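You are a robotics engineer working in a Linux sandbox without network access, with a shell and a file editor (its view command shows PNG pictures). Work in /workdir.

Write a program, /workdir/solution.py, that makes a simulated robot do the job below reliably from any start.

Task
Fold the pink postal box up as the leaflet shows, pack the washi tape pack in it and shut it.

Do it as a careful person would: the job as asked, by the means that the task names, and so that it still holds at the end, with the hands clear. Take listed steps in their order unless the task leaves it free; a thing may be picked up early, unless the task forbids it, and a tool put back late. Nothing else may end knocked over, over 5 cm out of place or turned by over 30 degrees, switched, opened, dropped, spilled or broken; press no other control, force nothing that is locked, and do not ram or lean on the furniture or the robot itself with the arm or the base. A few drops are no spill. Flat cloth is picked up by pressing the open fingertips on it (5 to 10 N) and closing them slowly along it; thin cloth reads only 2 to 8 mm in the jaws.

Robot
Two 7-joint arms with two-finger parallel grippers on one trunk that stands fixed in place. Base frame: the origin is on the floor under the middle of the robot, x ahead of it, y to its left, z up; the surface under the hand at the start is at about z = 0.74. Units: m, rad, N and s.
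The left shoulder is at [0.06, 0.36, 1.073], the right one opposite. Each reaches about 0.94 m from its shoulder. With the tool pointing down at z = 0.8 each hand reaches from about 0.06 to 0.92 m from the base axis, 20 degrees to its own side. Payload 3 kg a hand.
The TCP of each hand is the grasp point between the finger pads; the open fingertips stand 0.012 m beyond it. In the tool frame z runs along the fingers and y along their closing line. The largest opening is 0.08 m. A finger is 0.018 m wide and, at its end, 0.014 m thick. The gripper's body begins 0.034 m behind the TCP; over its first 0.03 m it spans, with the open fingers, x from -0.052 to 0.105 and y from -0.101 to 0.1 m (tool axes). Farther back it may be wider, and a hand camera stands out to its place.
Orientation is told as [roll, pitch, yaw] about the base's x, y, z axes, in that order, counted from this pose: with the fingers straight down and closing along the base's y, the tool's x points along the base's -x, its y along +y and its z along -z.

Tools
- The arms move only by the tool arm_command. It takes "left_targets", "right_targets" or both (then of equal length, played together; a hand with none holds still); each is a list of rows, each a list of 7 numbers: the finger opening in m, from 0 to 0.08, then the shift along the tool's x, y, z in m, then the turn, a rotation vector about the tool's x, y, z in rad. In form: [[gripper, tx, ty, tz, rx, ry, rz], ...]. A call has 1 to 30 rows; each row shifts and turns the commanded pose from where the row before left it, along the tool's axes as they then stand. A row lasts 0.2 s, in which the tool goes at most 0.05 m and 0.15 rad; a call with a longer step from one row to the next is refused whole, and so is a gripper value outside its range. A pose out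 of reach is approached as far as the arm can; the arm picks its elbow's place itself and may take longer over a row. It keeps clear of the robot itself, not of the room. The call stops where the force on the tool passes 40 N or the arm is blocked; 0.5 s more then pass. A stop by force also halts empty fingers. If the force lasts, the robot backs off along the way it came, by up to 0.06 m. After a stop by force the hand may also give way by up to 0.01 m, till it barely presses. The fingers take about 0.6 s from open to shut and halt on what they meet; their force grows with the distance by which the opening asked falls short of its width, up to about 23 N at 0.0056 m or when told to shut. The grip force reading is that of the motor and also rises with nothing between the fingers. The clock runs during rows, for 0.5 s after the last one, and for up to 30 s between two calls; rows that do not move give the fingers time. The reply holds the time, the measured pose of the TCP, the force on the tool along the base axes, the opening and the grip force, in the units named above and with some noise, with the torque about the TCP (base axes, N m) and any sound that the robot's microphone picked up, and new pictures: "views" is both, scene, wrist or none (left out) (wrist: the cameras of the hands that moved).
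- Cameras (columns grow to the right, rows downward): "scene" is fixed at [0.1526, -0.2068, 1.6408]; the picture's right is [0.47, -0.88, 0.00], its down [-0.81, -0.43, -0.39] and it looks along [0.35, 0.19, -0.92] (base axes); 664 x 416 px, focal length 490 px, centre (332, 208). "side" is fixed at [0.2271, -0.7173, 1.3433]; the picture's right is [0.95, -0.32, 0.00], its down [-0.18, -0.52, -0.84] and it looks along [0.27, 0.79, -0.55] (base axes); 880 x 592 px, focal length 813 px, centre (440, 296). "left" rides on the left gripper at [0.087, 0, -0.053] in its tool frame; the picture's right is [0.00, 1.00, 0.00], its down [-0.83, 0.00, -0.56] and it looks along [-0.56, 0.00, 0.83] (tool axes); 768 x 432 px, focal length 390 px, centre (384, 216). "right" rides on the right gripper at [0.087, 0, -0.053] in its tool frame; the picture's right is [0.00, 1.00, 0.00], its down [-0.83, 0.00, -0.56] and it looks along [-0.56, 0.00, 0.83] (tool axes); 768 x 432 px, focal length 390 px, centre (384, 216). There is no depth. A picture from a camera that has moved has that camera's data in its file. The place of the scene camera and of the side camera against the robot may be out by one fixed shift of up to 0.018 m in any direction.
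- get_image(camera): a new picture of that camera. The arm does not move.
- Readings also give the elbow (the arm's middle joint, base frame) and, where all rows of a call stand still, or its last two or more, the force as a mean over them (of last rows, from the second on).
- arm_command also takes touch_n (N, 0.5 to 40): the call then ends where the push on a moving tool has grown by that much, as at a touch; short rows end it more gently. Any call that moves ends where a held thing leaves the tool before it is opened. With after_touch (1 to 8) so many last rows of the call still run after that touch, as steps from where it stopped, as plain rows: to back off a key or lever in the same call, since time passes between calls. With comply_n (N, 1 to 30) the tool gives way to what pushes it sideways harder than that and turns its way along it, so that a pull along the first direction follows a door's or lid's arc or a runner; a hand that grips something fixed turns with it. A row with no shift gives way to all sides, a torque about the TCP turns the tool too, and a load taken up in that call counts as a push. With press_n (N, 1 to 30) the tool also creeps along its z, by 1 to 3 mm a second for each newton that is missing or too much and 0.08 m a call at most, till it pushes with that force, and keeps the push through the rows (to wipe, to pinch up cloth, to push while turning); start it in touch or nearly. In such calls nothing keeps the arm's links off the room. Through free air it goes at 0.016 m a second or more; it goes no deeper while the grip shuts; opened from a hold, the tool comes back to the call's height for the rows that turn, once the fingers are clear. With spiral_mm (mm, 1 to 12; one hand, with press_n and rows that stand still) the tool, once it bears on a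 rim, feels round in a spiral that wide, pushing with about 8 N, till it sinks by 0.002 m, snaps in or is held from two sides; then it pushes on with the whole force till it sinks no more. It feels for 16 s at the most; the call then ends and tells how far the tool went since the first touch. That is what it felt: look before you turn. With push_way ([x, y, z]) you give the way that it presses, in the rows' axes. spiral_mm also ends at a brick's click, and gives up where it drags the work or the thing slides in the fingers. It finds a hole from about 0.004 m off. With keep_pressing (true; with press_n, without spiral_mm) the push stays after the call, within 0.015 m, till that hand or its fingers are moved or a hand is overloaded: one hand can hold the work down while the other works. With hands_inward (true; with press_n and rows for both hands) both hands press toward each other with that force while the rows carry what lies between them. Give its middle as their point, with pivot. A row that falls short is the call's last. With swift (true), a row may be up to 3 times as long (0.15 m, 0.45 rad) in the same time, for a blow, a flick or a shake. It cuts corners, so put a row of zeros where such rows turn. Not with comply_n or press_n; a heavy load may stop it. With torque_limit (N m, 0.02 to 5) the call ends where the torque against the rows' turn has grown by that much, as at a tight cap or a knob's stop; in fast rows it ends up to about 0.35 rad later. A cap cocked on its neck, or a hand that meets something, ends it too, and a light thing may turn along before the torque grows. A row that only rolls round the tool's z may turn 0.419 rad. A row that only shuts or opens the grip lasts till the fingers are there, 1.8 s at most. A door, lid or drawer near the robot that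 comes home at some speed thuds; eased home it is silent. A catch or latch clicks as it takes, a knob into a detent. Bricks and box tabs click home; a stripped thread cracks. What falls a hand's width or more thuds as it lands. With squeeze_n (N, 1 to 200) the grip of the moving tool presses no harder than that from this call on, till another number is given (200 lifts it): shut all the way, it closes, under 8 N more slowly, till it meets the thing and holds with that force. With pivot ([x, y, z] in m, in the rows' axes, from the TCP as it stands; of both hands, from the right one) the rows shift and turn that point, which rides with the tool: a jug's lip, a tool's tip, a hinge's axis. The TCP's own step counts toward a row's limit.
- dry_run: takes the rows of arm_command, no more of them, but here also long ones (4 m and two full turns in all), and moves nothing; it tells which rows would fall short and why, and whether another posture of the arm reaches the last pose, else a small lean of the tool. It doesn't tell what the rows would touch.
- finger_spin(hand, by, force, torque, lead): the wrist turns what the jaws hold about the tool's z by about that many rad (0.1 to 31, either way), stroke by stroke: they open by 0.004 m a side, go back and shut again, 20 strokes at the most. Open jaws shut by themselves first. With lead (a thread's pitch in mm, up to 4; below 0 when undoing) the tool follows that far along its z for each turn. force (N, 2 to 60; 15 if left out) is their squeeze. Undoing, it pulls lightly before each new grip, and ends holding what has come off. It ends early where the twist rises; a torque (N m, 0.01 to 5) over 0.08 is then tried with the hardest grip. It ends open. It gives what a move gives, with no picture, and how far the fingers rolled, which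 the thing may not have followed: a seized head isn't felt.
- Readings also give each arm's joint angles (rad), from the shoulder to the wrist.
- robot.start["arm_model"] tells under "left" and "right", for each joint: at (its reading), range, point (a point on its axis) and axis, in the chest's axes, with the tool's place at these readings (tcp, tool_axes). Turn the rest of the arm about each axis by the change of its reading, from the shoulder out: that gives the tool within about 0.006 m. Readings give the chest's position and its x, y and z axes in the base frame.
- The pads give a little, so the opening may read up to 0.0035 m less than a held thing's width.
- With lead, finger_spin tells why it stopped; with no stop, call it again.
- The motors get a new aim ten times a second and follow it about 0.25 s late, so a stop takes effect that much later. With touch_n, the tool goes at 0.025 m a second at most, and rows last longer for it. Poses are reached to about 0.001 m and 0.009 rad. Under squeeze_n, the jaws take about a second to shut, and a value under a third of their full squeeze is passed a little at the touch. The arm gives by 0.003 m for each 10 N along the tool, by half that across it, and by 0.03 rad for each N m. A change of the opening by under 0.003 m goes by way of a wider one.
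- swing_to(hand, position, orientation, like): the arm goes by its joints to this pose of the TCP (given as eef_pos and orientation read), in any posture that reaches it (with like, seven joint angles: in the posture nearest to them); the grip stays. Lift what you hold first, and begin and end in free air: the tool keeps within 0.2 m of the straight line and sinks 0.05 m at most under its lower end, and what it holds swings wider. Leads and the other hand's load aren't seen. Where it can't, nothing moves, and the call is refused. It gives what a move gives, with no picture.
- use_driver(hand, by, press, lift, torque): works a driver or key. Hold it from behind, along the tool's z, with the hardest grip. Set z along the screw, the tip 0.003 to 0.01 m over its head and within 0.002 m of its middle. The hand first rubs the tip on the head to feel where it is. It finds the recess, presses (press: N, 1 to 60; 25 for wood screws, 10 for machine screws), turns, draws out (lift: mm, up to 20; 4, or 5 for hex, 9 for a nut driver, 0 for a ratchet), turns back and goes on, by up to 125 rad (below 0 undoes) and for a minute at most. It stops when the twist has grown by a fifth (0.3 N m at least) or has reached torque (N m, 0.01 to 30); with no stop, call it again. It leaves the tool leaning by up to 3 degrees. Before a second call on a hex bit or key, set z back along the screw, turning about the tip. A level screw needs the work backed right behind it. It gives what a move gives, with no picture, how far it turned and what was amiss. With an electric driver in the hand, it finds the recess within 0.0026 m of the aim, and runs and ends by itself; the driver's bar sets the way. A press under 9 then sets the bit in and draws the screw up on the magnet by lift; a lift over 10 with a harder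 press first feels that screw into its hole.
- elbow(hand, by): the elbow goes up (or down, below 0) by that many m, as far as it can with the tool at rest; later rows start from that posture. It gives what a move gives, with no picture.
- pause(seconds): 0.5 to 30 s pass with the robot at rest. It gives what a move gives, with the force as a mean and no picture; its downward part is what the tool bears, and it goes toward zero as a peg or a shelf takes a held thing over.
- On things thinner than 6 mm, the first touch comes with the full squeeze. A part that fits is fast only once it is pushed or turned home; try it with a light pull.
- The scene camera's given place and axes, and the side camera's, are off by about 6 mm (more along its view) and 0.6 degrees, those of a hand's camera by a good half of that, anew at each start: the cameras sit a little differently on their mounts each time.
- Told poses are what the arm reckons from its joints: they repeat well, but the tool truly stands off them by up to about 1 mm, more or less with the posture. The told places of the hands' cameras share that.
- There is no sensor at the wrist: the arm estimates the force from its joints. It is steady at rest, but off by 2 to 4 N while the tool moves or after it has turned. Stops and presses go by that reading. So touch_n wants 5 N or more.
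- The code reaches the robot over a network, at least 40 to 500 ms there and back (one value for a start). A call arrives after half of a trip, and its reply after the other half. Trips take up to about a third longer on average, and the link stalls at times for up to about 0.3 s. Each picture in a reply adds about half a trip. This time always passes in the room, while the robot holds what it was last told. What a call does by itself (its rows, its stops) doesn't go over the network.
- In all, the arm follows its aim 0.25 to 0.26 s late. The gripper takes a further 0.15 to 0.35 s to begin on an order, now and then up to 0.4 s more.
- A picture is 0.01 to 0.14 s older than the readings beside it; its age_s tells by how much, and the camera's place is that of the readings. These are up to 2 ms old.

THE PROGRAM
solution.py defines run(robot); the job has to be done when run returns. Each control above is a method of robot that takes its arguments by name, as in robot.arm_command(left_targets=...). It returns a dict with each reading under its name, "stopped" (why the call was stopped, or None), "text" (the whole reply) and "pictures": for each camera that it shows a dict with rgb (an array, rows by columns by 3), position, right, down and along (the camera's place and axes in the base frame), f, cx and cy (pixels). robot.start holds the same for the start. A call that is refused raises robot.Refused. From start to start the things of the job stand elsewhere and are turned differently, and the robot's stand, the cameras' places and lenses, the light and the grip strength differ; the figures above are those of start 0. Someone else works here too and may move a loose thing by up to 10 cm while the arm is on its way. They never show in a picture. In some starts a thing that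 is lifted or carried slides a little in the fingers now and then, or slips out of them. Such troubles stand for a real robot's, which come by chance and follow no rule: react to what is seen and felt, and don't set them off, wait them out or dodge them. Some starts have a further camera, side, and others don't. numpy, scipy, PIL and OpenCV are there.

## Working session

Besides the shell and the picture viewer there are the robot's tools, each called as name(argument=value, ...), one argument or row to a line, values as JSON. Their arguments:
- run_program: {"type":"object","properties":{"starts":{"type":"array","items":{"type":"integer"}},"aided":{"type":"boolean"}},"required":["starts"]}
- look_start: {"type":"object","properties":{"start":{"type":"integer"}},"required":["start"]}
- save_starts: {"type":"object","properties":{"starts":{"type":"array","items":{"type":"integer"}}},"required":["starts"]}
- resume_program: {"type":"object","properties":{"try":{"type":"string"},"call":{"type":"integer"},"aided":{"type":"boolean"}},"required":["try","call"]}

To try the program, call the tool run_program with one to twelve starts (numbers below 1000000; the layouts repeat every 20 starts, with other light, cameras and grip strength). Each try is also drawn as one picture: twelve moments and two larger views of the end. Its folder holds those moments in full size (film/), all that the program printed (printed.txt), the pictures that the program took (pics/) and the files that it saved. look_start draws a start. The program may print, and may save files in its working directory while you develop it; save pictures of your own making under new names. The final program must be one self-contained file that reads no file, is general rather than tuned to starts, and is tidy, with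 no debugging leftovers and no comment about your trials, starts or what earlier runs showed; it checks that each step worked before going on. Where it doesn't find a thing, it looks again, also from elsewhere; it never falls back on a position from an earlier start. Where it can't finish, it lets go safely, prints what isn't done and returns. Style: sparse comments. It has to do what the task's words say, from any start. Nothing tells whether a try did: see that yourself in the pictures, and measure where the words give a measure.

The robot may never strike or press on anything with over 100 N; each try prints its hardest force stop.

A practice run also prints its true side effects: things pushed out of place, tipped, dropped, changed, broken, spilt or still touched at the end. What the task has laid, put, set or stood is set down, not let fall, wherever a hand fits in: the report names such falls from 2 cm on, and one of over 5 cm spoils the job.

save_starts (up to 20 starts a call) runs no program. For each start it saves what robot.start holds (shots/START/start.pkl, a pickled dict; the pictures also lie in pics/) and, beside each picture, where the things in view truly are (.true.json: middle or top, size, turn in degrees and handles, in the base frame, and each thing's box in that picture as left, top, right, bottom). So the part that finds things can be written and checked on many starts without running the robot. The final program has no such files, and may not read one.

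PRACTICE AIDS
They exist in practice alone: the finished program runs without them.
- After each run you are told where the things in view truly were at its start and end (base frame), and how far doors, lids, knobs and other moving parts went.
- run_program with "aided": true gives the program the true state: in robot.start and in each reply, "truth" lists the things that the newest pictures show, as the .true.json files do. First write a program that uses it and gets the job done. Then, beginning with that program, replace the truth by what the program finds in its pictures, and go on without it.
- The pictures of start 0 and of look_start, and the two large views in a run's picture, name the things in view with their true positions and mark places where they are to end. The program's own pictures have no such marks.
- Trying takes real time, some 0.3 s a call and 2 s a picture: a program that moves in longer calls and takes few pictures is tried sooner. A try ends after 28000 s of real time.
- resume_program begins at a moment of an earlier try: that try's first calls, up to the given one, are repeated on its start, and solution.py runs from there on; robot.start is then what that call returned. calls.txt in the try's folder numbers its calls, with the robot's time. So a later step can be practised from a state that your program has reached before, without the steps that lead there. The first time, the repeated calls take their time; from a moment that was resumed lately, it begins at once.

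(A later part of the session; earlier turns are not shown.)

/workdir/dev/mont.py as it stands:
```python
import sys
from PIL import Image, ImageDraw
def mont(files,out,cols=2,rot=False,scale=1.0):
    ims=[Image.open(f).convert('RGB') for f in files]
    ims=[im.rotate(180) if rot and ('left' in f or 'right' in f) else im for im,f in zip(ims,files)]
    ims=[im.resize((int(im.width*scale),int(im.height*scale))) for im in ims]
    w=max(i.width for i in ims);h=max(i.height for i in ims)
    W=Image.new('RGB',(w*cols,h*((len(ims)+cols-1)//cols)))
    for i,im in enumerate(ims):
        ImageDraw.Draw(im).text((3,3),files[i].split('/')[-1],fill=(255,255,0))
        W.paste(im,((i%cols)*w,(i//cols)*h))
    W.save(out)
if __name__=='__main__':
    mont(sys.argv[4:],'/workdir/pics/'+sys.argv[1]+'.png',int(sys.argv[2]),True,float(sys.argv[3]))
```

run_program(
  starts=[131,132,133,134,135,136,137,138,139,140],
)

```text
start 131: the program ran to its end; ended at 761 s after 389 calls; force stops 0; side effects: none; picture: runs/125_start131/film.png
truly, at the start (base frame, m): pink postal box middle [0.471, -0.323, 0.741], turned -41.0 degrees; washi tape pack middle [0.499, -0.021, 0.75], turned 53.0 degrees; pink postal box inside top [0.474, -0.32, 0.742], turned -41.0 degrees; letter peg middle [0.47, -0.6, 0.767], turned -90.0 degrees; letter peg middle [0.525, -0.6, 0.767], turned -90.0 degrees; letter rack middle [0.525, -0.6, 0.75], turned -90.0 degrees; pink postal box right front ear middle [0.506, -0.453, 0.741], turned to -0.0 degrees (shut 90.0, open 0.0); letter peg middle [0.58, -0.6, 0.767], turned -90.0 degrees; pink postal box front wall middle [0.421, -0.381, 0.741], turned to 0.0 degrees (shut 90.0, open 0.0); pink postal box right outer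 wall middle [0.558, -0.398, 0.741], turned to -0.0 degrees (shut 90.0, open 0.0); pink postal box right wall top middle [0.578, -0.415, 0.741], turned to 0.0 degrees (shut 90.0, open 0.0); pink postal box right inner wall middle [0.597, -0.432, 0.741], turned to 0.0 degrees (shut 90.0, open 0.0); pink postal box left front ear middle [0.337, -0.307, 0.741], turned to -0.0 degrees (shut 90.0, open 0.0); pink postal box left lid wing middle [0.497, -0.139, 0.741], turned to 0.0 degrees (shut 90.0, open 0.0); pink postal box left back ear middle [0.436, -0.193, 0.741], turned to 0.0 degrees (shut 90.0, open 0.0); peg holder middle [0.525, -0.785, 0.758], turned -90.0 degrees
truly, at the end (base frame, m): pink postal box middle [0.431, -0.127, 0.741], turned -75.0 degrees; washi tape pack middle [0.431, -0.127, 0.752], turned 105.0 degrees; pink postal box inside top [0.435, -0.126, 0.742], turned -75.0 degrees; pink postal box left wall top middle [0.409, -0.041, 0.789], turned to 86.6 degrees (shut 90.0, open 0.0); pink postal box right wall top middle [0.454, -0.213, 0.789], turned to 90.1 degrees (shut 90.0, open 0.0); pink postal box left outer wall middle [0.408, -0.039, 0.765], turned to 89.4 degrees (shut 90.0, open 0.0); pink postal box right outer wall middle [0.454, -0.215, 0.765], turned to 89.5 degrees (shut 90.0, open 0.0); pink postal box left back ear middle [0.438, -0.033, 0.763], turned to 89.5 degrees (shut 90.0, open 0.0); pink postal box right back ear middle [0.483, -0.205, 0.763], turned to 89.5 degrees (shut 90.0, open 0.0); pink postal box left inner wall middle [0.409, -0.044, 0.766], turned to 92.5 degrees (shut 90.0, open 0.0); pink postal box right inner wall middle [0.453, -0.21, 0.765], turned to 90.2 degrees (shut 90.0, open 0.0); pink postal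 box left lid wing middle [0.409, -0.049, 0.77], turned to 95.3 degrees (shut 90.0, open 0.0); pink postal box right lid wing middle [0.45, -0.205, 0.77], turned to 97.0 degrees (shut 90.0, open 0.0); pink postal box left front ear middle [0.379, -0.049, 0.764], turned to 89.5 degrees (shut 90.0, open 0.0); pink postal box right front ear middle [0.424, -0.22, 0.764], turned to 89.5 degrees (shut 90.0, open 0.0); pink postal box lid middle [0.431, -0.127, 0.788], turned to 89.7 degrees (shut 90.0, open 0.0)
truly, parts that move: pink postal box right front ear turns from 90 (shut) to 0 (open) degrees: -0 at the start, -17.4 to 152.9 on the way, 89.5 at the end; pink postal box front wall turns from 90 (shut) to 0 (open) degrees: 0 at the start, 0 to 145.2 on the way, 88.9 at the end; pink postal box right outer wall turns from 90 (shut) to 0 (open) degrees: -0 at the start, -0 to 90.5 on the way, 89.5 at the end; pink postal box right wall top turns from 90 (shut) to 0 (open) degrees: 0 at the start, 0 to 93.2 on the way, 90.1 at the end; pink postal box right inner wall turns from 90 (shut) to 0 (open) degrees: 0 at the start, 0 to 107.6 on the way, 90.2 at the end; pink postal box left front ear turns from 90 (shut) to 0 (open) degrees: -0 at the start, -17.4 to 151.3 on the way, 89.5 at the end; pink postal box left lid wing turns from 90 (shut) to 0 (open) degrees: 0 at the start, 0 to 163.2 on the way, 95.3 at the end; pink postal box left back ear turns from 90 (shut) to 0 (open) degrees: 0 at the start, -37.8 to 149.6 on the way, 89.5 at the end
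packing the washi tape: the pack isn't held by its middle
packing the washi tape: not done yet
The box is folded, packed and shut.

start 132: the program ran to its end; ended at 655 s after 365 calls; force stops 1, the hardest at 40 N; side effects: none; picture: runs/125_start132/film.png
truly, at the start (base frame, m): pink postal box middle [0.347, -0.117, 0.741], turned -74.0 degrees; washi tape pack middle [0.546, 0.092, 0.75], turned 167.0 degrees; pink postal box inside top [0.351, -0.116, 0.742], turned -74.0 degrees; pink postal box left lid wing middle [0.469, 0.022, 0.741], turned to 0.0 degrees (shut 90.0, open 0.0); pink postal box tuck flap middle [0.565, -0.055, 0.741], turned to -0.0 degrees (shut 90.0, open 0.0); leaflet middle [0.736, -0.117, 0.873], turned -88.0 degrees; pink postal box right lid wing middle [0.524, -0.17, 0.741], turned to 0.0 degrees (shut 90.0, open 0.0); pink postal box right back ear middle [0.45, -0.203, 0.741], turned to 0.0 degrees (shut 90.0, open 0.0); pink postal box right inner wall middle [0.393, -0.278, 0.741], turned to 0.0 degrees (shut 90.0, open 0.0); pink postal box right wall top middle [0.386, -0.253, 0.741], turned to 0.0 degrees (shut 90.0, open 0.0); pink postal box lid middle [0.495, -0.075, 0.741], turned to -0.0 degrees (shut 90.0, open 0.0); pink postal box right outer wall middle [0.378, -0.228, 0.741], turned to 0.0 degrees (shut 90.0, open 0.0); letter peg middle [0.48, -0.5, 0.767], turned -90.0 degrees; pink postal box left back ear middle [0.389, 0.011, 0.741], turned to 0.0 degrees (shut 90.0, open 0.0); letter peg middle [0.425, -0.5, 0.767], turned -90.0 degrees; pink postal box back wall middle [0.421, -0.096, 0.741], turned to -0.0 degrees (shut 90.0, open 0.0)
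truly, at the end (base frame, m): pink postal box middle [0.356, -0.041, 0.741], turned -75.0 degrees; washi tape pack middle [0.357, -0.043, 0.752], turned 105.0 degrees; pink postal box inside top [0.36, -0.039, 0.742], turned -75.0 degrees; pink postal box left wall top middle [0.333, 0.045, 0.789], turned to 85.8 degrees (shut 90.0, open 0.0); pink postal box right wall top middle [0.379, -0.126, 0.789], turned to 90.5 degrees (shut 90.0, open 0.0); pink postal box left back ear middle [0.361, 0.053, 0.763], turned to 89.5 degrees (shut 90.0, open 0.0); pink postal box right outer wall middle [0.38, -0.128, 0.765], turned to 89.5 degrees (shut 90.0, open 0.0); pink postal box left outer wall middle [0.332, 0.047, 0.765], turned to 89.4 degrees (shut 90.0, open 0.0); pink postal box right back ear middle [0.408, -0.118, 0.763], turned to 89.5 degrees (shut 90.0, open 0.0); pink postal box left inner wall middle [0.333, 0.042, 0.766], turned to 93.3 degrees (shut 90.0, open 0.0); pink postal box left lid wing middle [0.333, 0.037, 0.77], turned to 94.0 degrees (shut 90.0, open 0.0); pink postal box right inner wall middle [0.379, -0.124, 0.765], turned to 89.6 degrees (shut 90.0, open 0.0); pink postal box right lid wing middle [0.375, -0.12, 0.77], turned to 93.7 degrees (shut 90.0, open 0.0); pink postal box right front ear middle [0.349, -0.134, 0.764], turned to 89.5 degrees (shut 90.0, open 0.0); pink postal box left front ear middle [0.303, 0.037, 0.764], turned to 89.5 degrees (shut 90.0, open 0.0); pink postal box back wall middle [0.407, -0.027, 0.765], turned to 91.5 degrees (shut 90.0, open 0.0)
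truly, parts that move: pink postal box left lid wing turns from 90 (shut) to 0 (open) degrees: 0 at the start, -0.2 to 161.1 on the way, 94 at the end; pink postal box tuck flap turns from 90 (shut) to 0 (open) degrees: -0 at the start, -0 to 135.9 on the way, 89.8 at the end; pink postal box right lid wing turns from 90 (shut) to 0 (open) degrees: 0 at the start, -1.8 to 161.1 on the way, 93.7 at the end; pink postal box right back ear turns from 90 (shut) to 0 (open) degrees: 0 at the start, -29.5 to 149.6 on the way, 89.5 at the end; pink postal box right inner wall turns from 90 (shut) to 0 (open) degrees: 0 at the start, 0 to 104.8 on the way, 89.6 at the end; pink postal box right wall top turns from 90 (shut) to 0 (open) degrees: 0 at the start, 0 to 93.1 on the way, 90.5 at the end; pink postal box lid turns from 90 (shut) to 0 (open) degrees: -0 at the start, -110.8 to 89.7 on the way, 89.7 at the end; pink postal box right outer wall turns from 90 (shut) to 0 (open) degrees: 0 at the start, 0 to 90.5 on the way, 89.5 at the end
The box is folded, packed and shut.

start 133: the program ran to its end; ended at 698 s after 370 calls; force stops 1, the hardest at 40 N; side effects: none; picture: runs/125_start133/film.png
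truly, at the start (base frame, m): pink postal box middle [0.373, -0.085, 0.741], turned -105.0 degrees; washi tape pack middle [0.514, 0.11, 0.75], turned -24.0 degrees; pink postal box inside top [0.376, -0.086, 0.742], turned -105.0 degrees; pink postal box right lid wing middle [0.496, -0.223, 0.741], turned to 0.0 degrees (shut 90.0, open 0.0); pink postal box right back ear middle [0.416, -0.212, 0.741], turned to 0.0 degrees (shut 90.0, open 0.0); pink postal box lid middle [0.521, -0.126, 0.741], turned to -0.0 degrees (shut 90.0, open 0.0); pink postal box back wall middle [0.447, -0.105, 0.741], turned to -0.0 degrees (shut 90.0, open 0.0); pink postal box tuck flap middle [0.591, -0.146, 0.741], turned to -0.0 degrees (shut 90.0, open 0.0); pink postal box right outer wall middle [0.342, -0.196, 0.741], turned to 0.0 degrees (shut 90.0, open 0.0); pink postal box right wall top middle [0.335, -0.221, 0.741], turned to 0.0 degrees (shut 90.0, open 0.0); pink postal box right inner wall middle [0.328, -0.246, 0.741], turned to 0.0 degrees (shut 90.0, open 0.0); pink postal box left lid wing middle [0.55, -0.03, 0.741], turned to 0.0 degrees (shut 90.0, open 0.0); leaflet middle [0.734, -0.115, 0.873], turned -90.0 degrees; pink postal box left back ear middle [0.475, 0.002, 0.741], turned to 0.0 degrees (shut 90.0, open 0.0); pink postal box left inner wall middle [0.417, 0.076, 0.741], turned to 0.0 degrees (shut 90.0, open 0.0); pink postal box left wall top middle [0.41, 0.051, 0.741], turned to 0.0 degrees (shut 90.0, open 0.0)
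truly, at the end (base frame, m): pink postal box middle [0.356, -0.043, 0.741], turned -76.0 degrees; washi tape pack middle [0.357, -0.041, 0.752], turned -76.0 degrees; pink postal box inside top [0.36, -0.042, 0.742], turned -76.0 degrees; pink postal box left wall top middle [0.334, 0.043, 0.789], turned to 86.4 degrees (shut 90.0, open 0.0); pink postal box right wall top middle [0.378, -0.129, 0.789], turned to 89.6 degrees (shut 90.0, open 0.0); pink postal box left back ear middle [0.363, 0.05, 0.763], turned to 89.5 degrees (shut 90.0, open 0.0); pink postal box left outer wall middle [0.334, 0.046, 0.765], turned to 89.4 degrees (shut 90.0, open 0.0); pink postal box right outer wall middle [0.378, -0.131, 0.765], turned to 89.5 degrees (shut 90.0, open 0.0); pink postal box right back ear middle [0.407, -0.121, 0.763], turned to 89.5 degrees (shut 90.0, open 0.0); pink postal box left inner wall middle [0.335, 0.041, 0.766], turned to 92.7 degrees (shut 90.0, open 0.0); pink postal box left lid wing middle [0.334, 0.036, 0.771], turned to 93.8 degrees (shut 90.0, open 0.0); pink postal box right inner wall middle [0.377, -0.126, 0.766], turned to 90.7 degrees (shut 90.0, open 0.0); pink postal box right lid wing middle [0.374, -0.122, 0.771], turned to 94.5 degrees (shut 90.0, open 0.0); pink postal box right front ear middle [0.348, -0.136, 0.764], turned to 89.5 degrees (shut 90.0, open 0.0); pink postal box left front ear middle [0.305, 0.036, 0.764], turned to 89.5 degrees (shut 90.0, open 0.0); pink postal box back wall middle [0.407, -0.03, 0.765], turned to 91.6 degrees (shut 90.0, open 0.0)
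truly, parts that move: pink postal box right lid wing turns from 90 (shut) to 0 (open) degrees: 0 at the start, -1 to 162.1 on the way, 94.5 at the end; pink postal box right back ear turns from 90 (shut) to 0 (open) degrees: 0 at the start, -35.8 to 152 on the way, 89.5 at the end; pink postal box lid turns from 90 (shut) to 0 (open) degrees: -0 at the start, -112.6 to 89.2 on the way, 89.2 at the end; pink postal box back wall turns from 90 (shut) to 0 (open) degrees: -0 at the start, -0 to 154.8 on the way, 91.6 at the end; pink postal box tuck flap turns from 90 (shut) to 0 (open) degrees: -0 at the start, -0 to 134.3 on the way, 90.3 at the end; pink postal box right outer wall turns from 90 (shut) to 0 (open) degrees: 0 at the start, 0 to 90.5 on the way, 89.5 at the end; pink postal box right wall top turns from 90 (shut) to 0 (open) degrees: 0 at the start, -0.1 to 93.3 on the way, 89.6 at the end; pink postal box right inner wall turns from 90 (shut) to 0 (open) degrees: 0 at the start, 0 to 106.4 on the way, 90.7 at the end
sliding the blank: stopped in row 2 (right hand): the force on the tool passed its limit at 40 N (the readings are from after the stop); the commanded pose is now the measured one
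The box is folded, packed and shut.

start 134: the program ran to its end; ended at 789 s after 372 calls; force stops 0; side effects: none; picture: runs/125_start134/film.png
truly, at the start (base frame, m): pink postal box middle [0.446, 0.014, 0.741], turned -112.0 degrees; washi tape pack middle [0.532, 0.226, 0.75], turned -5.0 degrees; pink postal box inside top [0.45, 0.012, 0.742], turned -112.0 degrees; pink postal box left inner wall middle [0.509, 0.169, 0.741], turned to 0.0 degrees (shut 90.0, open 0.0); pink postal box right lid wing middle [0.553, -0.138, 0.741], turned to 0.0 degrees (shut 90.0, open 0.0); pink postal box left wall top middle [0.499, 0.145, 0.741], turned to 0.0 degrees (shut 90.0, open 0.0); pink postal box right back ear middle [0.474, -0.118, 0.741], turned to 0.0 degrees (shut 90.0, open 0.0); pink postal box left front ear middle [0.418, 0.146, 0.741], turned to -0.0 degrees (shut 90.0, open 0.0); pink postal box left outer wall middle [0.489, 0.12, 0.741], turned to 0.0 degrees (shut 90.0, open 0.0); letter peg middle [0.525, -0.4, 0.767], turned -90.0 degrees; pink postal box lid middle [0.588, -0.044, 0.741], turned to -0.0 degrees (shut 90.0, open 0.0); letter peg middle [0.58, -0.4, 0.767], turned -90.0 degrees; pink postal box tuck flap middle [0.656, -0.072, 0.741], turned to -0.0 degrees (shut 90.0, open 0.0); pink postal box right inner wall middle [0.383, -0.141, 0.741], turned to 0.0 degrees (shut 90.0, open 0.0); pink postal box right wall top middle [0.393, -0.117, 0.741], turned to 0.0 degrees (shut 90.0, open 0.0); letter peg middle [0.47, -0.4, 0.767], turned -90.0 degrees
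truly, at the end (base frame, m): pink postal box middle [0.429, -0.04, 0.741], turned -75.0 degrees; washi tape pack middle [0.43, -0.04, 0.752], turned -76.0 degrees; pink postal box inside top [0.433, -0.039, 0.742], turned -75.0 degrees; pink postal box left wall top middle [0.406, 0.046, 0.789], turned to 86.9 degrees (shut 90.0, open 0.0); pink postal box right wall top middle [0.452, -0.126, 0.789], turned to 89.0 degrees (shut 90.0, open 0.0); pink postal box left outer wall middle [0.406, 0.048, 0.765], turned to 89.4 degrees (shut 90.0, open 0.0); pink postal box left back ear middle [0.435, 0.053, 0.763], turned to 89.5 degrees (shut 90.0, open 0.0); pink postal box right outer wall middle [0.452, -0.128, 0.765], turned to 89.5 degrees (shut 90.0, open 0.0); pink postal box right back ear middle [0.481, -0.118, 0.763], turned to 89.5 degrees (shut 90.0, open 0.0); pink postal box left inner wall middle [0.407, 0.043, 0.766], turned to 92.2 degrees (shut 90.0, open 0.0); pink postal box left lid wing middle [0.406, 0.038, 0.771], turned to 95.7 degrees (shut 90.0, open 0.0); pink postal box right inner wall middle [0.451, -0.123, 0.766], turned to 91.1 degrees (shut 90.0, open 0.0); pink postal box right lid wing middle [0.448, -0.119, 0.771], turned to 94.1 degrees (shut 90.0, open 0.0); pink postal box left front ear middle [0.377, 0.038, 0.764], turned to 89.5 degrees (shut 90.0, open 0.0); pink postal box right front ear middle [0.422, -0.134, 0.764], turned to 89.5 degrees (shut 90.0, open 0.0); letter peg middle [0.525, -0.4, 0.767], turned -90.0 degrees
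truly, parts that move: pink postal box left inner wall turns from 90 (shut) to 0 (open) degrees: 0 at the start, 0 to 117.9 on the way, 92.2 at the end; pink postal box right lid wing turns from 90 (shut) to 0 (open) degrees: 0 at the start, -0.8 to 161.1 on the way, 94.1 at the end; pink postal box left wall top turns from 90 (shut) to 0 (open) degrees: 0 at the start, 0 to 88.8 on the way, 86.9 at the end; pink postal box right back ear turns from 90 (shut) to 0 (open) degrees: 0 at the start, -32 to 147.6 on the way, 89.5 at the end; pink postal box left front ear turns from 90 (shut) to 0 (open) degrees: -0 at the start, -19.6 to 151.4 on the way, 89.5 at the end; pink postal box left outer wall turns from 90 (shut) to 0 (open) degrees: 0 at the start, -0.9 to 90.6 on the way, 89.4 at the end; pink postal box lid turns from 90 (shut) to 0 (open) degrees: -0 at the start, -111.1 to 89 on the way, 89 at the end; pink postal box tuck flap turns from 90 (shut) to 0 (open) degrees: -0 at the start, -0 to 137.9 on the way, 90.5 at the end
The box is folded, packed and shut.

start 135: the program ran to its end; ended at 782 s after 366 calls; force stops 0; side effects: none; picture: runs/125_start135/film.png
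truly, at the start (base frame, m): pink postal box middle [0.335, -0.146, 0.741], turned -74.0 degrees; washi tape pack middle [0.473, 0.057, 0.75], turned -24.0 degrees; pink postal box inside top [0.339, -0.145, 0.742], turned -74.0 degrees; letter peg middle [0.48, -0.55, 0.767], turned -90.0 degrees; letter peg middle [0.425, -0.55, 0.767], turned -90.0 degrees; pink postal box right inner wall middle [0.38, -0.307, 0.741], turned to 0.0 degrees (shut 90.0, open 0.0); letter peg middle [0.37, -0.55, 0.767], turned -90.0 degrees; letter rack middle [0.425, -0.55, 0.75], turned -90.0 degrees; pink postal box left lid wing middle [0.458, -0.007, 0.741], turned to 0.0 degrees (shut 90.0, open 0.0); pink postal box tuck flap middle [0.554, -0.084, 0.741], turned to -0.0 degrees (shut 90.0, open 0.0); pink postal box right wall top middle [0.373, -0.282, 0.741], turned to 0.0 degrees (shut 90.0, open 0.0); pink postal box right back ear middle [0.438, -0.233, 0.741], turned to 0.0 degrees (shut 90.0, open 0.0); pink postal box right outer wall middle [0.366, -0.257, 0.741], turned to 0.0 degrees (shut 90.0, open 0.0); pink postal box lid middle [0.483, -0.104, 0.741], turned to -0.0 degrees (shut 90.0, open 0.0); leaflet middle [0.743, -0.164, 0.873], turned -90.0 degrees; pink postal box right lid wing middle [0.512, -0.2, 0.741], turned to 0.0 degrees (shut 90.0, open 0.0)
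truly, at the end (base frame, m): pink postal box middle [0.359, -0.073, 0.741], turned -74.0 degrees; washi tape pack middle [0.359, -0.073, 0.752], turned -74.0 degrees; pink postal box inside top [0.363, -0.072, 0.742], turned -74.0 degrees; pink postal box left wall top middle [0.334, 0.012, 0.789], turned to 87.0 degrees (shut 90.0, open 0.0); pink postal box left back ear middle [0.363, 0.02, 0.763], turned to 89.5 degrees (shut 90.0, open 0.0); pink postal box right wall top middle [0.383, -0.159, 0.789], turned to 89.7 degrees (shut 90.0, open 0.0); pink postal box left outer wall middle [0.334, 0.014, 0.765], turned to 89.4 degrees (shut 90.0, open 0.0); pink postal box left inner wall middle [0.335, 0.009, 0.766], turned to 92.2 degrees (shut 90.0, open 0.0); pink postal box left lid wing middle [0.335, 0.004, 0.77], turned to 94.5 degrees (shut 90.0, open 0.0); pink postal box right outer wall middle [0.384, -0.161, 0.765], turned to 89.5 degrees (shut 90.0, open 0.0); pink postal box right inner wall middle [0.383, -0.156, 0.766], turned to 90.5 degrees (shut 90.0, open 0.0); pink postal box right back ear middle [0.412, -0.15, 0.763], turned to 89.5 degrees (shut 90.0, open 0.0); pink postal box right lid wing middle [0.38, -0.152, 0.77], turned to 93.1 degrees (shut 90.0, open 0.0); pink postal box right front ear middle [0.354, -0.167, 0.764], turned to 89.5 degrees (shut 90.0, open 0.0); pink postal box left front ear middle [0.305, 0.003, 0.764], turned to 89.5 degrees (shut 90.0, open 0.0); pink postal box back wall middle [0.41, -0.059, 0.765], turned to 91.3 degrees (shut 90.0, open 0.0)
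truly, parts that move: pink postal box right inner wall turns from 90 (shut) to 0 (open) degrees: 0 at the start, 0 to 107.7 on the way, 90.5 at the end; pink postal box left lid wing turns from 90 (shut) to 0 (open) degrees: 0 at the start, -0.4 to 161.6 on the way, 94.5 at the end; pink postal box tuck flap turns from 90 (shut) to 0 (open) degrees: -0 at the start, -0 to 139 on the way, 89.5 at the end; pink postal box right wall top turns from 90 (shut) to 0 (open) degrees: 0 at the start, 0 to 93.1 on the way, 89.7 at the end; pink postal box right back ear turns from 90 (shut) to 0 (open) degrees: 0 at the start, -32.1 to 149.2 on the way, 89.5 at the end; pink postal box right outer wall turns from 90 (shut) to 0 (open) degrees: 0 at the start, 0 to 90.5 on the way, 89.5 at the end; pink postal box lid turns from 90 (shut) to 0 (open) degrees: -0 at the start, -111 to 90.1 on the way, 90.1 at the end; pink postal box right lid wing turns from 90 (shut) to 0 (open) degrees: 0 at the start, -0.4 to 164.1 on the way, 93.1 at the end
The box is folded, packed and shut.

start 136: the program ran to its end; ended at 695 s after 375 calls; force stops 0; side effects: none; picture: runs/125_start136/film.png
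truly, at the start (base frame, m): pink postal box middle [0.359, -0.101, 0.741], turned -94.0 degrees; washi tape pack middle [0.578, 0.098, 0.75], turned 55.0 degrees; pink postal box inside top [0.363, -0.101, 0.742], turned -94.0 degrees; letter peg middle [0.53, -0.5, 0.767], turned -90.0 degrees; letter peg middle [0.475, -0.5, 0.767], turned -90.0 degrees; letter rack middle [0.475, -0.5, 0.75], turned -90.0 degrees; letter peg middle [0.42, -0.5, 0.767], turned -90.0 degrees; pink postal box right lid wing middle [0.507, -0.212, 0.741], turned to 0.0 degrees (shut 90.0, open 0.0); pink postal box left lid wing middle [0.522, -0.013, 0.741], turned to 0.0 degrees (shut 90.0, open 0.0); pink postal box right back ear middle [0.427, -0.218, 0.741], turned to 0.0 degrees (shut 90.0, open 0.0); pink postal box left back ear middle [0.443, 0.005, 0.741], turned to 0.0 degrees (shut 90.0, open 0.0); pink postal box left inner wall middle [0.372, 0.066, 0.741], turned to 0.0 degrees (shut 90.0, open 0.0); pink postal box left wall top middle [0.37, 0.04, 0.741], turned to 0.0 degrees (shut 90.0, open 0.0); pink postal box right inner wall middle [0.347, -0.267, 0.741], turned to 0.0 degrees (shut 90.0, open 0.0); pink postal box tuck flap middle [0.586, -0.118, 0.741], turned to -0.0 degrees (shut 90.0, open 0.0); stamp handle middle [0.575, -0.685, 0.79], turned -90.0 degrees
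truly, at the end (base frame, m): pink postal box middle [0.401, -0.038, 0.741], turned -76.0 degrees; washi tape pack middle [0.4, -0.039, 0.752], turned 104.0 degrees; pink postal box inside top [0.405, -0.037, 0.742], turned -76.0 degrees; pink postal box left wall top middle [0.38, 0.048, 0.789], turned to 86.8 degrees (shut 90.0, open 0.0); pink postal box right wall top middle [0.422, -0.124, 0.789], turned to 90.2 degrees (shut 90.0, open 0.0); pink postal box left back ear middle [0.409, 0.055, 0.763], turned to 89.5 degrees (shut 90.0, open 0.0); pink postal box left outer wall middle [0.379, 0.05, 0.765], turned to 89.4 degrees (shut 90.0, open 0.0); pink postal box left inner wall middle [0.38, 0.045, 0.766], turned to 92.3 degrees (shut 90.0, open 0.0); pink postal box left lid wing middle [0.38, 0.04, 0.77], turned to 95.4 degrees (shut 90.0, open 0.0); pink postal box right outer wall middle [0.422, -0.126, 0.765], turned to 89.5 degrees (shut 90.0, open 0.0); pink postal box right back ear middle [0.451, -0.117, 0.763], turned to 89.5 degrees (shut 90.0, open 0.0); pink postal box right inner wall middle [0.421, -0.122, 0.765], turned to 89.8 degrees (shut 90.0, open 0.0); pink postal box right lid wing middle [0.418, -0.117, 0.77], turned to 95.1 degrees (shut 90.0, open 0.0); pink postal box left front ear middle [0.35, 0.041, 0.764], turned to 89.5 degrees (shut 90.0, open 0.0); pink postal box right front ear middle [0.392, -0.131, 0.764], turned to 89.5 degrees (shut 90.0, open 0.0); pink postal box lid middle [0.401, -0.038, 0.788], turned to 89.5 degrees (shut 90.0, open 0.0)
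truly, parts that move: pink postal box right lid wing turns from 90 (shut) to 0 (open) degrees: 0 at the start, -1 to 162.9 on the way, 95.1 at the end; pink postal box left lid wing turns from 90 (shut) to 0 (open) degrees: 0 at the start, -0.2 to 163 on the way, 95.4 at the end; pink postal box right back ear turns from 90 (shut) to 0 (open) degrees: 0 at the start, -27.6 to 147.9 on the way, 89.5 at the end; pink postal box left back ear turns from 90 (shut) to 0 (open) degrees: 0 at the start, -27.6 to 148.9 on the way, 89.5 at the end; pink postal box left inner wall turns from 90 (shut) to 0 (open) degrees: 0 at the start, 0 to 119.9 on the way, 92.3 at the end; pink postal box left wall top turns from 90 (shut) to 0 (open) degrees: 0 at the start, 0 to 88.7 on the way, 86.8 at the end; pink postal box right inner wall turns from 90 (shut) to 0 (open) degrees: 0 at the start, 0 to 99.3 on the way, 89.8 at the end; pink postal box tuck flap turns from 90 (shut) to 0 (open) degrees: -0 at the start, -0 to 134.4 on the way, 90.1 at the end
The box is folded, packed and shut.

start 137: the program ran to its end; ended at 712 s after 395 calls; force stops 0; side effects: none; picture: runs/125_start137/film.png
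truly, at the start (base frame, m): pink postal box middle [0.433, -0.08, 0.741], turned -55.0 degrees; washi tape pack middle [0.494, 0.127, 0.752], turned -3.0 degrees; pink postal box inside top [0.436, -0.078, 0.742], turned -55.0 degrees; pink postal box right wall top middle [0.514, -0.196, 0.741], turned to 0.0 degrees (shut 90.0, open 0.0); pink postal box right front ear middle [0.435, -0.215, 0.741], turned to -0.0 degrees (shut 90.0, open 0.0); pink postal box right inner wall middle [0.529, -0.217, 0.741], turned to 0.0 degrees (shut 90.0, open 0.0); pink postal box right outer wall middle [0.499, -0.174, 0.741], turned to -0.0 degrees (shut 90.0, open 0.0); pink postal box right back ear middle [0.559, -0.128, 0.741], turned to 0.0 degrees (shut 90.0, open 0.0); pink postal box front wall middle [0.369, -0.125, 0.741], turned to 0.0 degrees (shut 90.0, open 0.0); pink postal box left lid wing middle [0.503, 0.091, 0.741], turned to -0.0 degrees (shut 90.0, open 0.0); pink postal box tuck flap middle [0.619, 0.05, 0.741], turned to 0.0 degrees (shut 90.0, open 0.0); pink postal box back wall middle [0.496, -0.036, 0.741], turned to -0.0 degrees (shut 90.0, open 0.0); pink postal box right lid wing middle [0.618, -0.073, 0.741], turned to 0.0 degrees (shut 90.0, open 0.0); pink postal box lid middle [0.559, 0.008, 0.741], turned to -0.0 degrees (shut 90.0, open 0.0); pink postal box left back ear middle [0.431, 0.054, 0.741], turned to 0.0 degrees (shut 90.0, open 0.0); letter peg middle [0.475, -0.5, 0.767], turned -90.0 degrees
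truly, at the end (base frame, m): pink postal box middle [0.4, -0.039, 0.741], turned -75.0 degrees; washi tape pack middle [0.399, -0.041, 0.752], turned -75.0 degrees; pink postal box inside top [0.404, -0.038, 0.742], turned -75.0 degrees; pink postal box left wall top middle [0.377, 0.047, 0.789], turned to 86.6 degrees (shut 90.0, open 0.0); pink postal box right wall top middle [0.423, -0.125, 0.789], turned to 89.4 degrees (shut 90.0, open 0.0); pink postal box left back ear middle [0.406, 0.054, 0.763], turned to 89.5 degrees (shut 90.0, open 0.0); pink postal box left outer wall middle [0.376, 0.049, 0.765], turned to 89.4 degrees (shut 90.0, open 0.0); pink postal box left inner wall middle [0.378, 0.044, 0.766], turned to 92.5 degrees (shut 90.0, open 0.0); pink postal box left lid wing middle [0.377, 0.039, 0.77], turned to 93.4 degrees (shut 90.0, open 0.0); pink postal box right outer wall middle [0.424, -0.127, 0.765], turned to 89.5 degrees (shut 90.0, open 0.0); pink postal box right back ear middle [0.452, -0.117, 0.763], turned to 89.5 degrees (shut 90.0, open 0.0); pink postal box right inner wall middle [0.423, -0.122, 0.766], turned to 91.0 degrees (shut 90.0, open 0.0); pink postal box right lid wing middle [0.419, -0.118, 0.77], turned to 94.2 degrees (shut 90.0, open 0.0); pink postal box left front ear middle [0.347, 0.038, 0.764], turned to 89.5 degrees (shut 90.0, open 0.0); pink postal box right front ear middle [0.394, -0.133, 0.764], turned to 89.5 degrees (shut 90.0, open 0.0); pink postal box lid middle [0.4, -0.039, 0.788], turned to 89.4 degrees (shut 90.0, open 0.0)
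truly, parts that move: pink postal box right wall top turns from 90 (shut) to 0 (open) degrees: 0 at the start, 0 to 92.7 on the way, 89.4 at the end; pink postal box right front ear turns from 90 (shut) to 0 (open) degrees: -0 at the start, -11.9 to 150.3 on the way, 89.5 at the end; pink postal box right inner wall turns from 90 (shut) to 0 (open) degrees: 0 at the start, 0 to 105.1 on the way, 91 at the end; pink postal box right outer wall turns from 90 (shut) to 0 (open) degrees: -0 at the start, -0.1 to 90.5 on the way, 89.5 at the end; pink postal box right back ear turns from 90 (shut) to 0 (open) degrees: 0 at the start, -34.5 to 151 on the way, 89.5 at the end; pink postal box front wall turns from 90 (shut) to 0 (open) degrees: 0 at the start, -0.2 to 143.4 on the way, 88.8 at the end; pink postal box left lid wing turns from 90 (shut) to 0 (open) degrees: -0 at the start, -0 to 160.1 on the way, 93.4 at the end; pink postal box tuck flap turns from 90 (shut) to 0 (open) degrees: 0 at the start, 0 to 134.7 on the way, 90.1 at the end
The box is folded, packed and shut.

start 138: the program ran to its end; ended at 862 s after 387 calls; force stops 0; side effects: none; picture: runs/125_start138/film.png
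truly, at the start (base frame, m): pink postal box middle [0.684, -0.105, 0.741], turned 162.0 degrees; washi tape pack middle [0.702, 0.075, 0.75], turned -124.0 degrees; pink postal box inside top [0.683, -0.109, 0.742], turned 162.0 degrees; pink postal box tuck flap middle [0.613, -0.321, 0.741], turned to -0.0 degrees (shut 90.0, open 0.0); pink postal box right front ear middle [0.601, 0.002, 0.741], turned to -0.0 degrees (shut 90.0, open 0.0); pink postal box right lid wing middle [0.54, -0.222, 0.741], turned to 0.0 degrees (shut 90.0, open 0.0); pink postal box lid middle [0.636, -0.251, 0.741], turned to -0.0 degrees (shut 90.0, open 0.0); pink postal box front wall middle [0.708, -0.032, 0.741], turned to 0.0 degrees (shut 90.0, open 0.0); letter peg middle [0.67, -0.5, 0.767], turned -90.0 degrees; pink postal box right outer wall middle [0.574, -0.069, 0.741], turned to -0.0 degrees (shut 90.0, open 0.0); pink postal box right wall top middle [0.549, -0.061, 0.741], turned to -0.0 degrees (shut 90.0, open 0.0); pink postal box right inner wall middle [0.525, -0.053, 0.741], turned to -0.0 degrees (shut 90.0, open 0.0); pink postal box left lid wing middle [0.731, -0.284, 0.741], turned to 0.0 degrees (shut 90.0, open 0.0); pink postal box back wall middle [0.66, -0.179, 0.741], turned to -0.0 degrees (shut 90.0, open 0.0); pink postal box right back ear middle [0.554, -0.143, 0.741], turned to 0.0 degrees (shut 90.0, open 0.0); letter peg middle [0.725, -0.5, 0.767], turned -90.0 degrees
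truly, at the end (base frame, m): pink postal box middle [0.637, -0.038, 0.741], turned -43.0 degrees; washi tape pack middle [0.637, -0.037, 0.752], turned -44.0 degrees; pink postal box inside top [0.64, -0.035, 0.742], turned -43.0 degrees; pink postal box right wall top middle [0.703, -0.099, 0.789], turned to 89.2 degrees (shut 90.0, open 0.0); pink postal box right outer wall middle [0.704, -0.1, 0.765], turned to 89.5 degrees (shut 90.0, open 0.0); pink postal box right front ear middle [0.681, -0.121, 0.764], turned to 89.5 degrees (shut 90.0, open 0.0); pink postal box right lid wing middle [0.695, -0.094, 0.771], turned to 96.8 degrees (shut 90.0, open 0.0); pink postal box right inner wall middle [0.701, -0.097, 0.766], turned to 91.0 degrees (shut 90.0, open 0.0); pink postal box left wall top middle [0.572, 0.022, 0.789], turned to 87.2 degrees (shut 90.0, open 0.0); pink postal box right back ear middle [0.723, -0.076, 0.763], turned to 89.5 degrees (shut 90.0, open 0.0); pink postal box left outer wall middle [0.57, 0.023, 0.765], turned to 89.4 degrees (shut 90.0, open 0.0); pink postal box left back ear middle [0.592, 0.044, 0.763], turned to 89.5 degrees (shut 90.0, open 0.0); pink postal box left inner wall middle [0.574, 0.02, 0.766], turned to 91.9 degrees (shut 90.0, open 0.0); pink postal box left lid wing middle [0.576, 0.015, 0.771], turned to 94.6 degrees (shut 90.0, open 0.0); pink postal box left front ear middle [0.551, -0.001, 0.764], turned to 89.5 degrees (shut 90.0, open 0.0); pink postal box lid middle [0.637, -0.039, 0.788], turned to 89.2 degrees (shut 90.0, open 0.0)
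truly, parts that move: pink postal box tuck flap turns from 90 (shut) to 0 (open) degrees: -0 at the start, -0 to 133 on the way, 90.3 at the end; pink postal box right front ear turns from 90 (shut) to 0 (open) degrees: -0 at the start, -21.8 to 151.1 on the way, 89.5 at the end; pink postal box right lid wing turns from 90 (shut) to 0 (open) degrees: 0 at the start, -0.9 to 165.2 on the way, 96.8 at the end; pink postal box lid turns from 90 (shut) to 0 (open) degrees: -0 at the start, -111.8 to 89.2 on the way, 89.2 at the end; pink postal box front wall turns from 90 (shut) to 0 (open) degrees: 0 at the start, 0 to 146.7 on the way, 88.9 at the end; pink postal box right outer wall turns from 90 (shut) to 0 (open) degrees: -0 at the start, -0.5 to 90.5 on the way, 89.5 at the end; pink postal box right wall top turns from 90 (shut) to 0 (open) degrees: -0 at the start, -0.1 to 94 on the way, 89.2 at the end; pink postal box right inner wall turns from 90 (shut) to 0 (open) degrees: -0 at the start, -0 to 108.2 on the way, 91 at the end
The box is folded, packed and shut.

start 139: the program ran to its end; ended at 706 s after 370 calls; force stops 0; side effects: none; picture: runs/125_start139/film.png
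truly, at the start (base frame, m): pink postal box middle [0.393, -0.122, 0.741], turned -92.0 degrees; washi tape pack middle [0.566, 0.063, 0.75], turned 56.0 degrees; pink postal box inside top [0.397, -0.123, 0.742], turned -92.0 degrees; pink postal box right back ear middle [0.465, -0.237, 0.741], turned to 0.0 degrees (shut 90.0, open 0.0); pink postal box right lid wing middle [0.546, -0.228, 0.741], turned to 0.0 degrees (shut 90.0, open 0.0); pink postal box right inner wall middle [0.387, -0.29, 0.741], turned to 0.0 degrees (shut 90.0, open 0.0); pink postal box right wall top middle [0.388, -0.264, 0.741], turned to 0.0 degrees (shut 90.0, open 0.0); pink postal box right outer wall middle [0.389, -0.237, 0.741], turned to 0.0 degrees (shut 90.0, open 0.0); pink postal box lid middle [0.547, -0.128, 0.741], turned to -0.0 degrees (shut 90.0, open 0.0); pink postal box back wall middle [0.471, -0.125, 0.741], turned to -0.0 degrees (shut 90.0, open 0.0); pink postal box tuck flap middle [0.62, -0.131, 0.741], turned to -0.0 degrees (shut 90.0, open 0.0); pink postal box right front ear middle [0.313, -0.231, 0.741], turned to -0.0 degrees (shut 90.0, open 0.0); letter peg middle [0.53, -0.55, 0.767], turned -90.0 degrees; letter peg middle [0.475, -0.55, 0.767], turned -90.0 degrees; leaflet middle [0.784, -0.165, 0.873], turned -90.0 degrees; letter peg middle [0.42, -0.55, 0.767], turned -90.0 degrees
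truly, at the end (base frame, m): pink postal box middle [0.39, -0.076, 0.741], turned -75.0 degrees; washi tape pack middle [0.395, -0.076, 0.752], turned 105.0 degrees; pink postal box inside top [0.394, -0.075, 0.742], turned -75.0 degrees; pink postal box left wall top middle [0.367, 0.01, 0.789], turned to 87.4 degrees (shut 90.0, open 0.0); pink postal box right wall top middle [0.413, -0.162, 0.789], turned to 89.7 degrees (shut 90.0, open 0.0); pink postal box left back ear middle [0.396, 0.017, 0.763], turned to 89.5 degrees (shut 90.0, open 0.0); pink postal box left outer wall middle [0.367, 0.012, 0.765], turned to 89.4 degrees (shut 90.0, open 0.0); pink postal box left inner wall middle [0.368, 0.007, 0.766], turned to 91.8 degrees (shut 90.0, open 0.0); pink postal box left lid wing middle [0.367, 0.001, 0.771], turned to 95.8 degrees (shut 90.0, open 0.0); pink postal box right outer wall middle [0.414, -0.164, 0.765], turned to 89.5 degrees (shut 90.0, open 0.0); pink postal box right back ear middle [0.442, -0.154, 0.763], turned to 89.5 degrees (shut 90.0, open 0.0); pink postal box right inner wall middle [0.413, -0.16, 0.765], turned to 90.6 degrees (shut 90.0, open 0.0); pink postal box right lid wing middle [0.409, -0.155, 0.771], turned to 94.2 degrees (shut 90.0, open 0.0); pink postal box left front ear middle [0.337, 0.001, 0.764], turned to 89.5 degrees (shut 90.0, open 0.0); pink postal box right front ear middle [0.383, -0.17, 0.764], turned to 89.5 degrees (shut 90.0, open 0.0); pink postal box lid middle [0.39, -0.076, 0.788], turned to 89.3 degrees (shut 90.0, open 0.0)
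truly, parts that move: pink postal box right back ear turns from 90 (shut) to 0 (open) degrees: 0 at the start, -34.2 to 150.4 on the way, 89.5 at the end; pink postal box right lid wing turns from 90 (shut) to 0 (open) degrees: 0 at the start, -0.9 to 161.6 on the way, 94.2 at the end; pink postal box right inner wall turns from 90 (shut) to 0 (open) degrees: 0 at the start, 0 to 102.6 on the way, 90.6 at the end; pink postal box right wall top turns from 90 (shut) to 0 (open) degrees: 0 at the start, 0 to 92.9 on the way, 89.7 at the end; pink postal box right outer wall turns from 90 (shut) to 0 (open) degrees: 0 at the start, 0 to 90.5 on the way, 89.5 at the end; pink postal box lid turns from 90 (shut) to 0 (open) degrees: -0 at the start, -111.7 to 89.3 on the way, 89.3 at the end; pink postal box back wall turns from 90 (shut) to 0 (open) degrees: -0 at the start, -0 to 153.9 on the way, 91.6 at the end; pink postal box tuck flap turns from 90 (shut) to 0 (open) degrees: -0 at the start, -0 to 142.7 on the way, 90.3 at the end
The box is folded, packed and shut.

start 140: the program ran to its end; ended at 641 s after 369 calls; force stops 1, the hardest at 40 N; side effects: none; picture: runs/125_start140/film.png
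truly, at the start (base frame, m): pink postal box middle [0.399, -0.103, 0.741], turned -75.0 degrees; washi tape pack middle [0.577, 0.136, 0.75], turned 153.0 degrees; pink postal box inside top [0.403, -0.102, 0.742], turned -75.0 degrees; pink postal box right back ear middle [0.501, -0.191, 0.741], turned to 0.0 degrees (shut 90.0, open 0.0); pink postal box right lid wing middle [0.576, -0.16, 0.741], turned to 0.0 degrees (shut 90.0, open 0.0); pink postal box right inner wall middle [0.441, -0.264, 0.741], turned to 0.0 degrees (shut 90.0, open 0.0); letter peg middle [0.53, -0.45, 0.767], turned -90.0 degrees; pink postal box right wall top middle [0.435, -0.239, 0.741], turned to 0.0 degrees (shut 90.0, open 0.0); pink postal box right outer wall middle [0.428, -0.214, 0.741], turned to 0.0 degrees (shut 90.0, open 0.0); letter peg middle [0.475, -0.45, 0.767], turned -90.0 degrees; pink postal box left lid wing middle [0.525, 0.034, 0.741], turned to 0.0 degrees (shut 90.0, open 0.0); pink postal box left back ear middle [0.445, 0.024, 0.741], turned to 0.0 degrees (shut 90.0, open 0.0); letter rack middle [0.475, -0.45, 0.75], turned -90.0 degrees; letter peg middle [0.42, -0.45, 0.767], turned -90.0 degrees; pink postal box left inner wall middle [0.357, 0.059, 0.741], turned to 0.0 degrees (shut 90.0, open 0.0); pink postal box back wall middle [0.474, -0.083, 0.741], turned to -0.0 degrees (shut 90.0, open 0.0)
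truly, at the end (base frame, m): pink postal box middle [0.396, -0.04, 0.741], turned -75.0 degrees; washi tape pack middle [0.397, -0.04, 0.752], turned 104.0 degrees; pink postal box inside top [0.4, -0.039, 0.742], turned -75.0 degrees; pink postal box left wall top middle [0.374, 0.046, 0.789], turned to 86.5 degrees (shut 90.0, open 0.0); pink postal box right wall top middle [0.418, -0.126, 0.789], turned to 89.2 degrees (shut 90.0, open 0.0); pink postal box left back ear middle [0.403, 0.053, 0.763], turned to 89.5 degrees (shut 90.0, open 0.0); pink postal box left outer wall middle [0.373, 0.048, 0.765], turned to 89.4 degrees (shut 90.0, open 0.0); pink postal box left inner wall middle [0.375, 0.043, 0.766], turned to 92.7 degrees (shut 90.0, open 0.0); pink postal box right outer wall middle [0.419, -0.128, 0.765], turned to 89.5 degrees (shut 90.0, open 0.0); pink postal box left lid wing middle [0.374, 0.038, 0.77], turned to 93.2 degrees (shut 90.0, open 0.0); pink postal box right back ear middle [0.447, -0.118, 0.763], turned to 89.5 degrees (shut 90.0, open 0.0); pink postal box right inner wall middle [0.418, -0.124, 0.766], turned to 91.1 degrees (shut 90.0, open 0.0); pink postal box right lid wing middle [0.415, -0.119, 0.77], turned to 95.5 degrees (shut 90.0, open 0.0); pink postal box right front ear middle [0.389, -0.134, 0.764], turned to 89.5 degrees (shut 90.0, open 0.0); pink postal box left front ear middle [0.344, 0.038, 0.764], turned to 89.5 degrees (shut 90.0, open 0.0); pink postal box lid middle [0.396, -0.04, 0.788], turned to 89.8 degrees (shut 90.0, open 0.0)
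truly, parts that move: pink postal box right back ear turns from 90 (shut) to 0 (open) degrees: 0 at the start, -35.6 to 150 on the way, 89.5 at the end; pink postal box right lid wing turns from 90 (shut) to 0 (open) degrees: 0 at the start, -1.8 to 164.8 on the way, 95.5 at the end; pink postal box right inner wall turns from 90 (shut) to 0 (open) degrees: 0 at the start, 0 to 107.6 on the way, 91.1 at the end; pink postal box right wall top turns from 90 (shut) to 0 (open) degrees: 0 at the start, 0 to 93.2 on the way, 89.2 at the end; pink postal box right outer wall turns from 90 (shut) to 0 (open) degrees: 0 at the start, 0 to 90.5 on the way, 89.5 at the end; pink postal box left lid wing turns from 90 (shut) to 0 (open) degrees: 0 at the start, -0.1 to 160.3 on the way, 93.2 at the end; pink postal box left back ear turns from 90 (shut) to 0 (open) degrees: 0 at the start, -36.1 to 151.2 on the way, 89.5 at the end; pink postal box left inner wall turns from 90 (shut) to 0 (open) degrees: 0 at the start, 0 to 110.9 on the way, 92.7 at the end
The box is folded, packed and shut.
```

```bash
cd /workdir && for d in runs/125_*; do echo "== $d"; cut -c1-150 $d/printed.txt; done
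```

```text
== runs/125_start131
packing the washi tape: the pack isn't held by its middle
packing the washi tape: not done yet
The box is folded, packed and shut.
== runs/125_start132
The box is folded, packed and shut.
== runs/125_start133
sliding the blank: stopped in row 2 (right hand): the force on the tool passed its limit at 40 N (the readings are from after the stop); the commanded
The box is folded, packed and shut.
== runs/125_start134
The box is folded, packed and shut.
== runs/125_start135
The box is folded, packed and shut.
== runs/125_start136
The box is folded, packed and shut.
== runs/125_start137
The box is folded, packed and shut.
== runs/125_start138
The box is folded, packed and shut.
== runs/125_start139
The box is folded, packed and shut.
== runs/125_start140
The box is folded, packed and shut.
```

```bash
cd /workdir && python dev/mont.py m 4 0.55 runs/125_*/film/11_*.png; ls runs/125_start131/pics | grep png | tail -42 | head -26 | tr '\n' ' '
```

```text
301_right.png 306_scene.png 307_left.png 318_scene.png 319_left.png 320_scene.png 321_left.png 322_scene.png 323_left.png 329_scene.png 330_left.png 334_scene.png 335_left.png 342_scene.png 343_left.png 344_right.png 345_scene.png 346_left.png 349_scene.png 350_left.png 354_scene.png 355_left.png 357_scene.png 358_right.png 359_scene.png 360_left.png 
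```

View /workdir/pics/m.png

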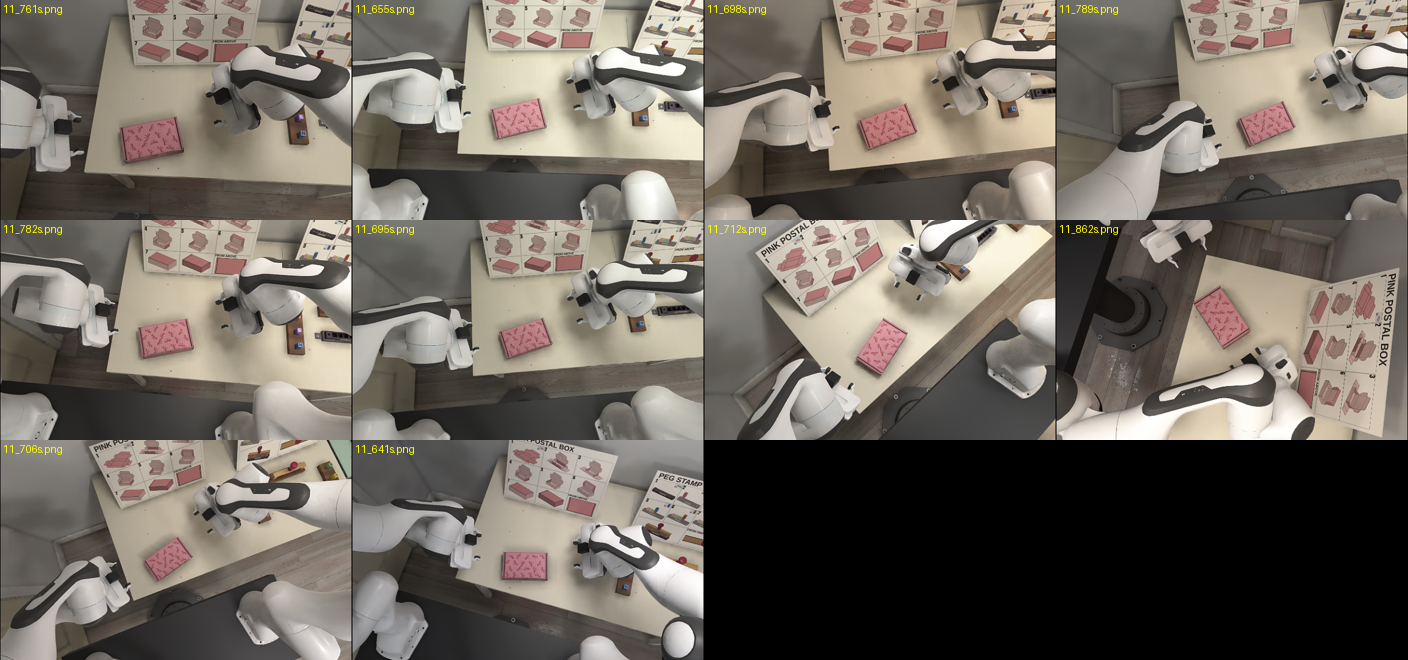

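```bash
cd /workdir/runs/125_start131/pics && python ../../../dev/mont.py m 3 0.6 330_left.png 335_left.png 355_left.png 329_scene.png 334_scene.png 354_scene.png
```

```text
(no output)
```

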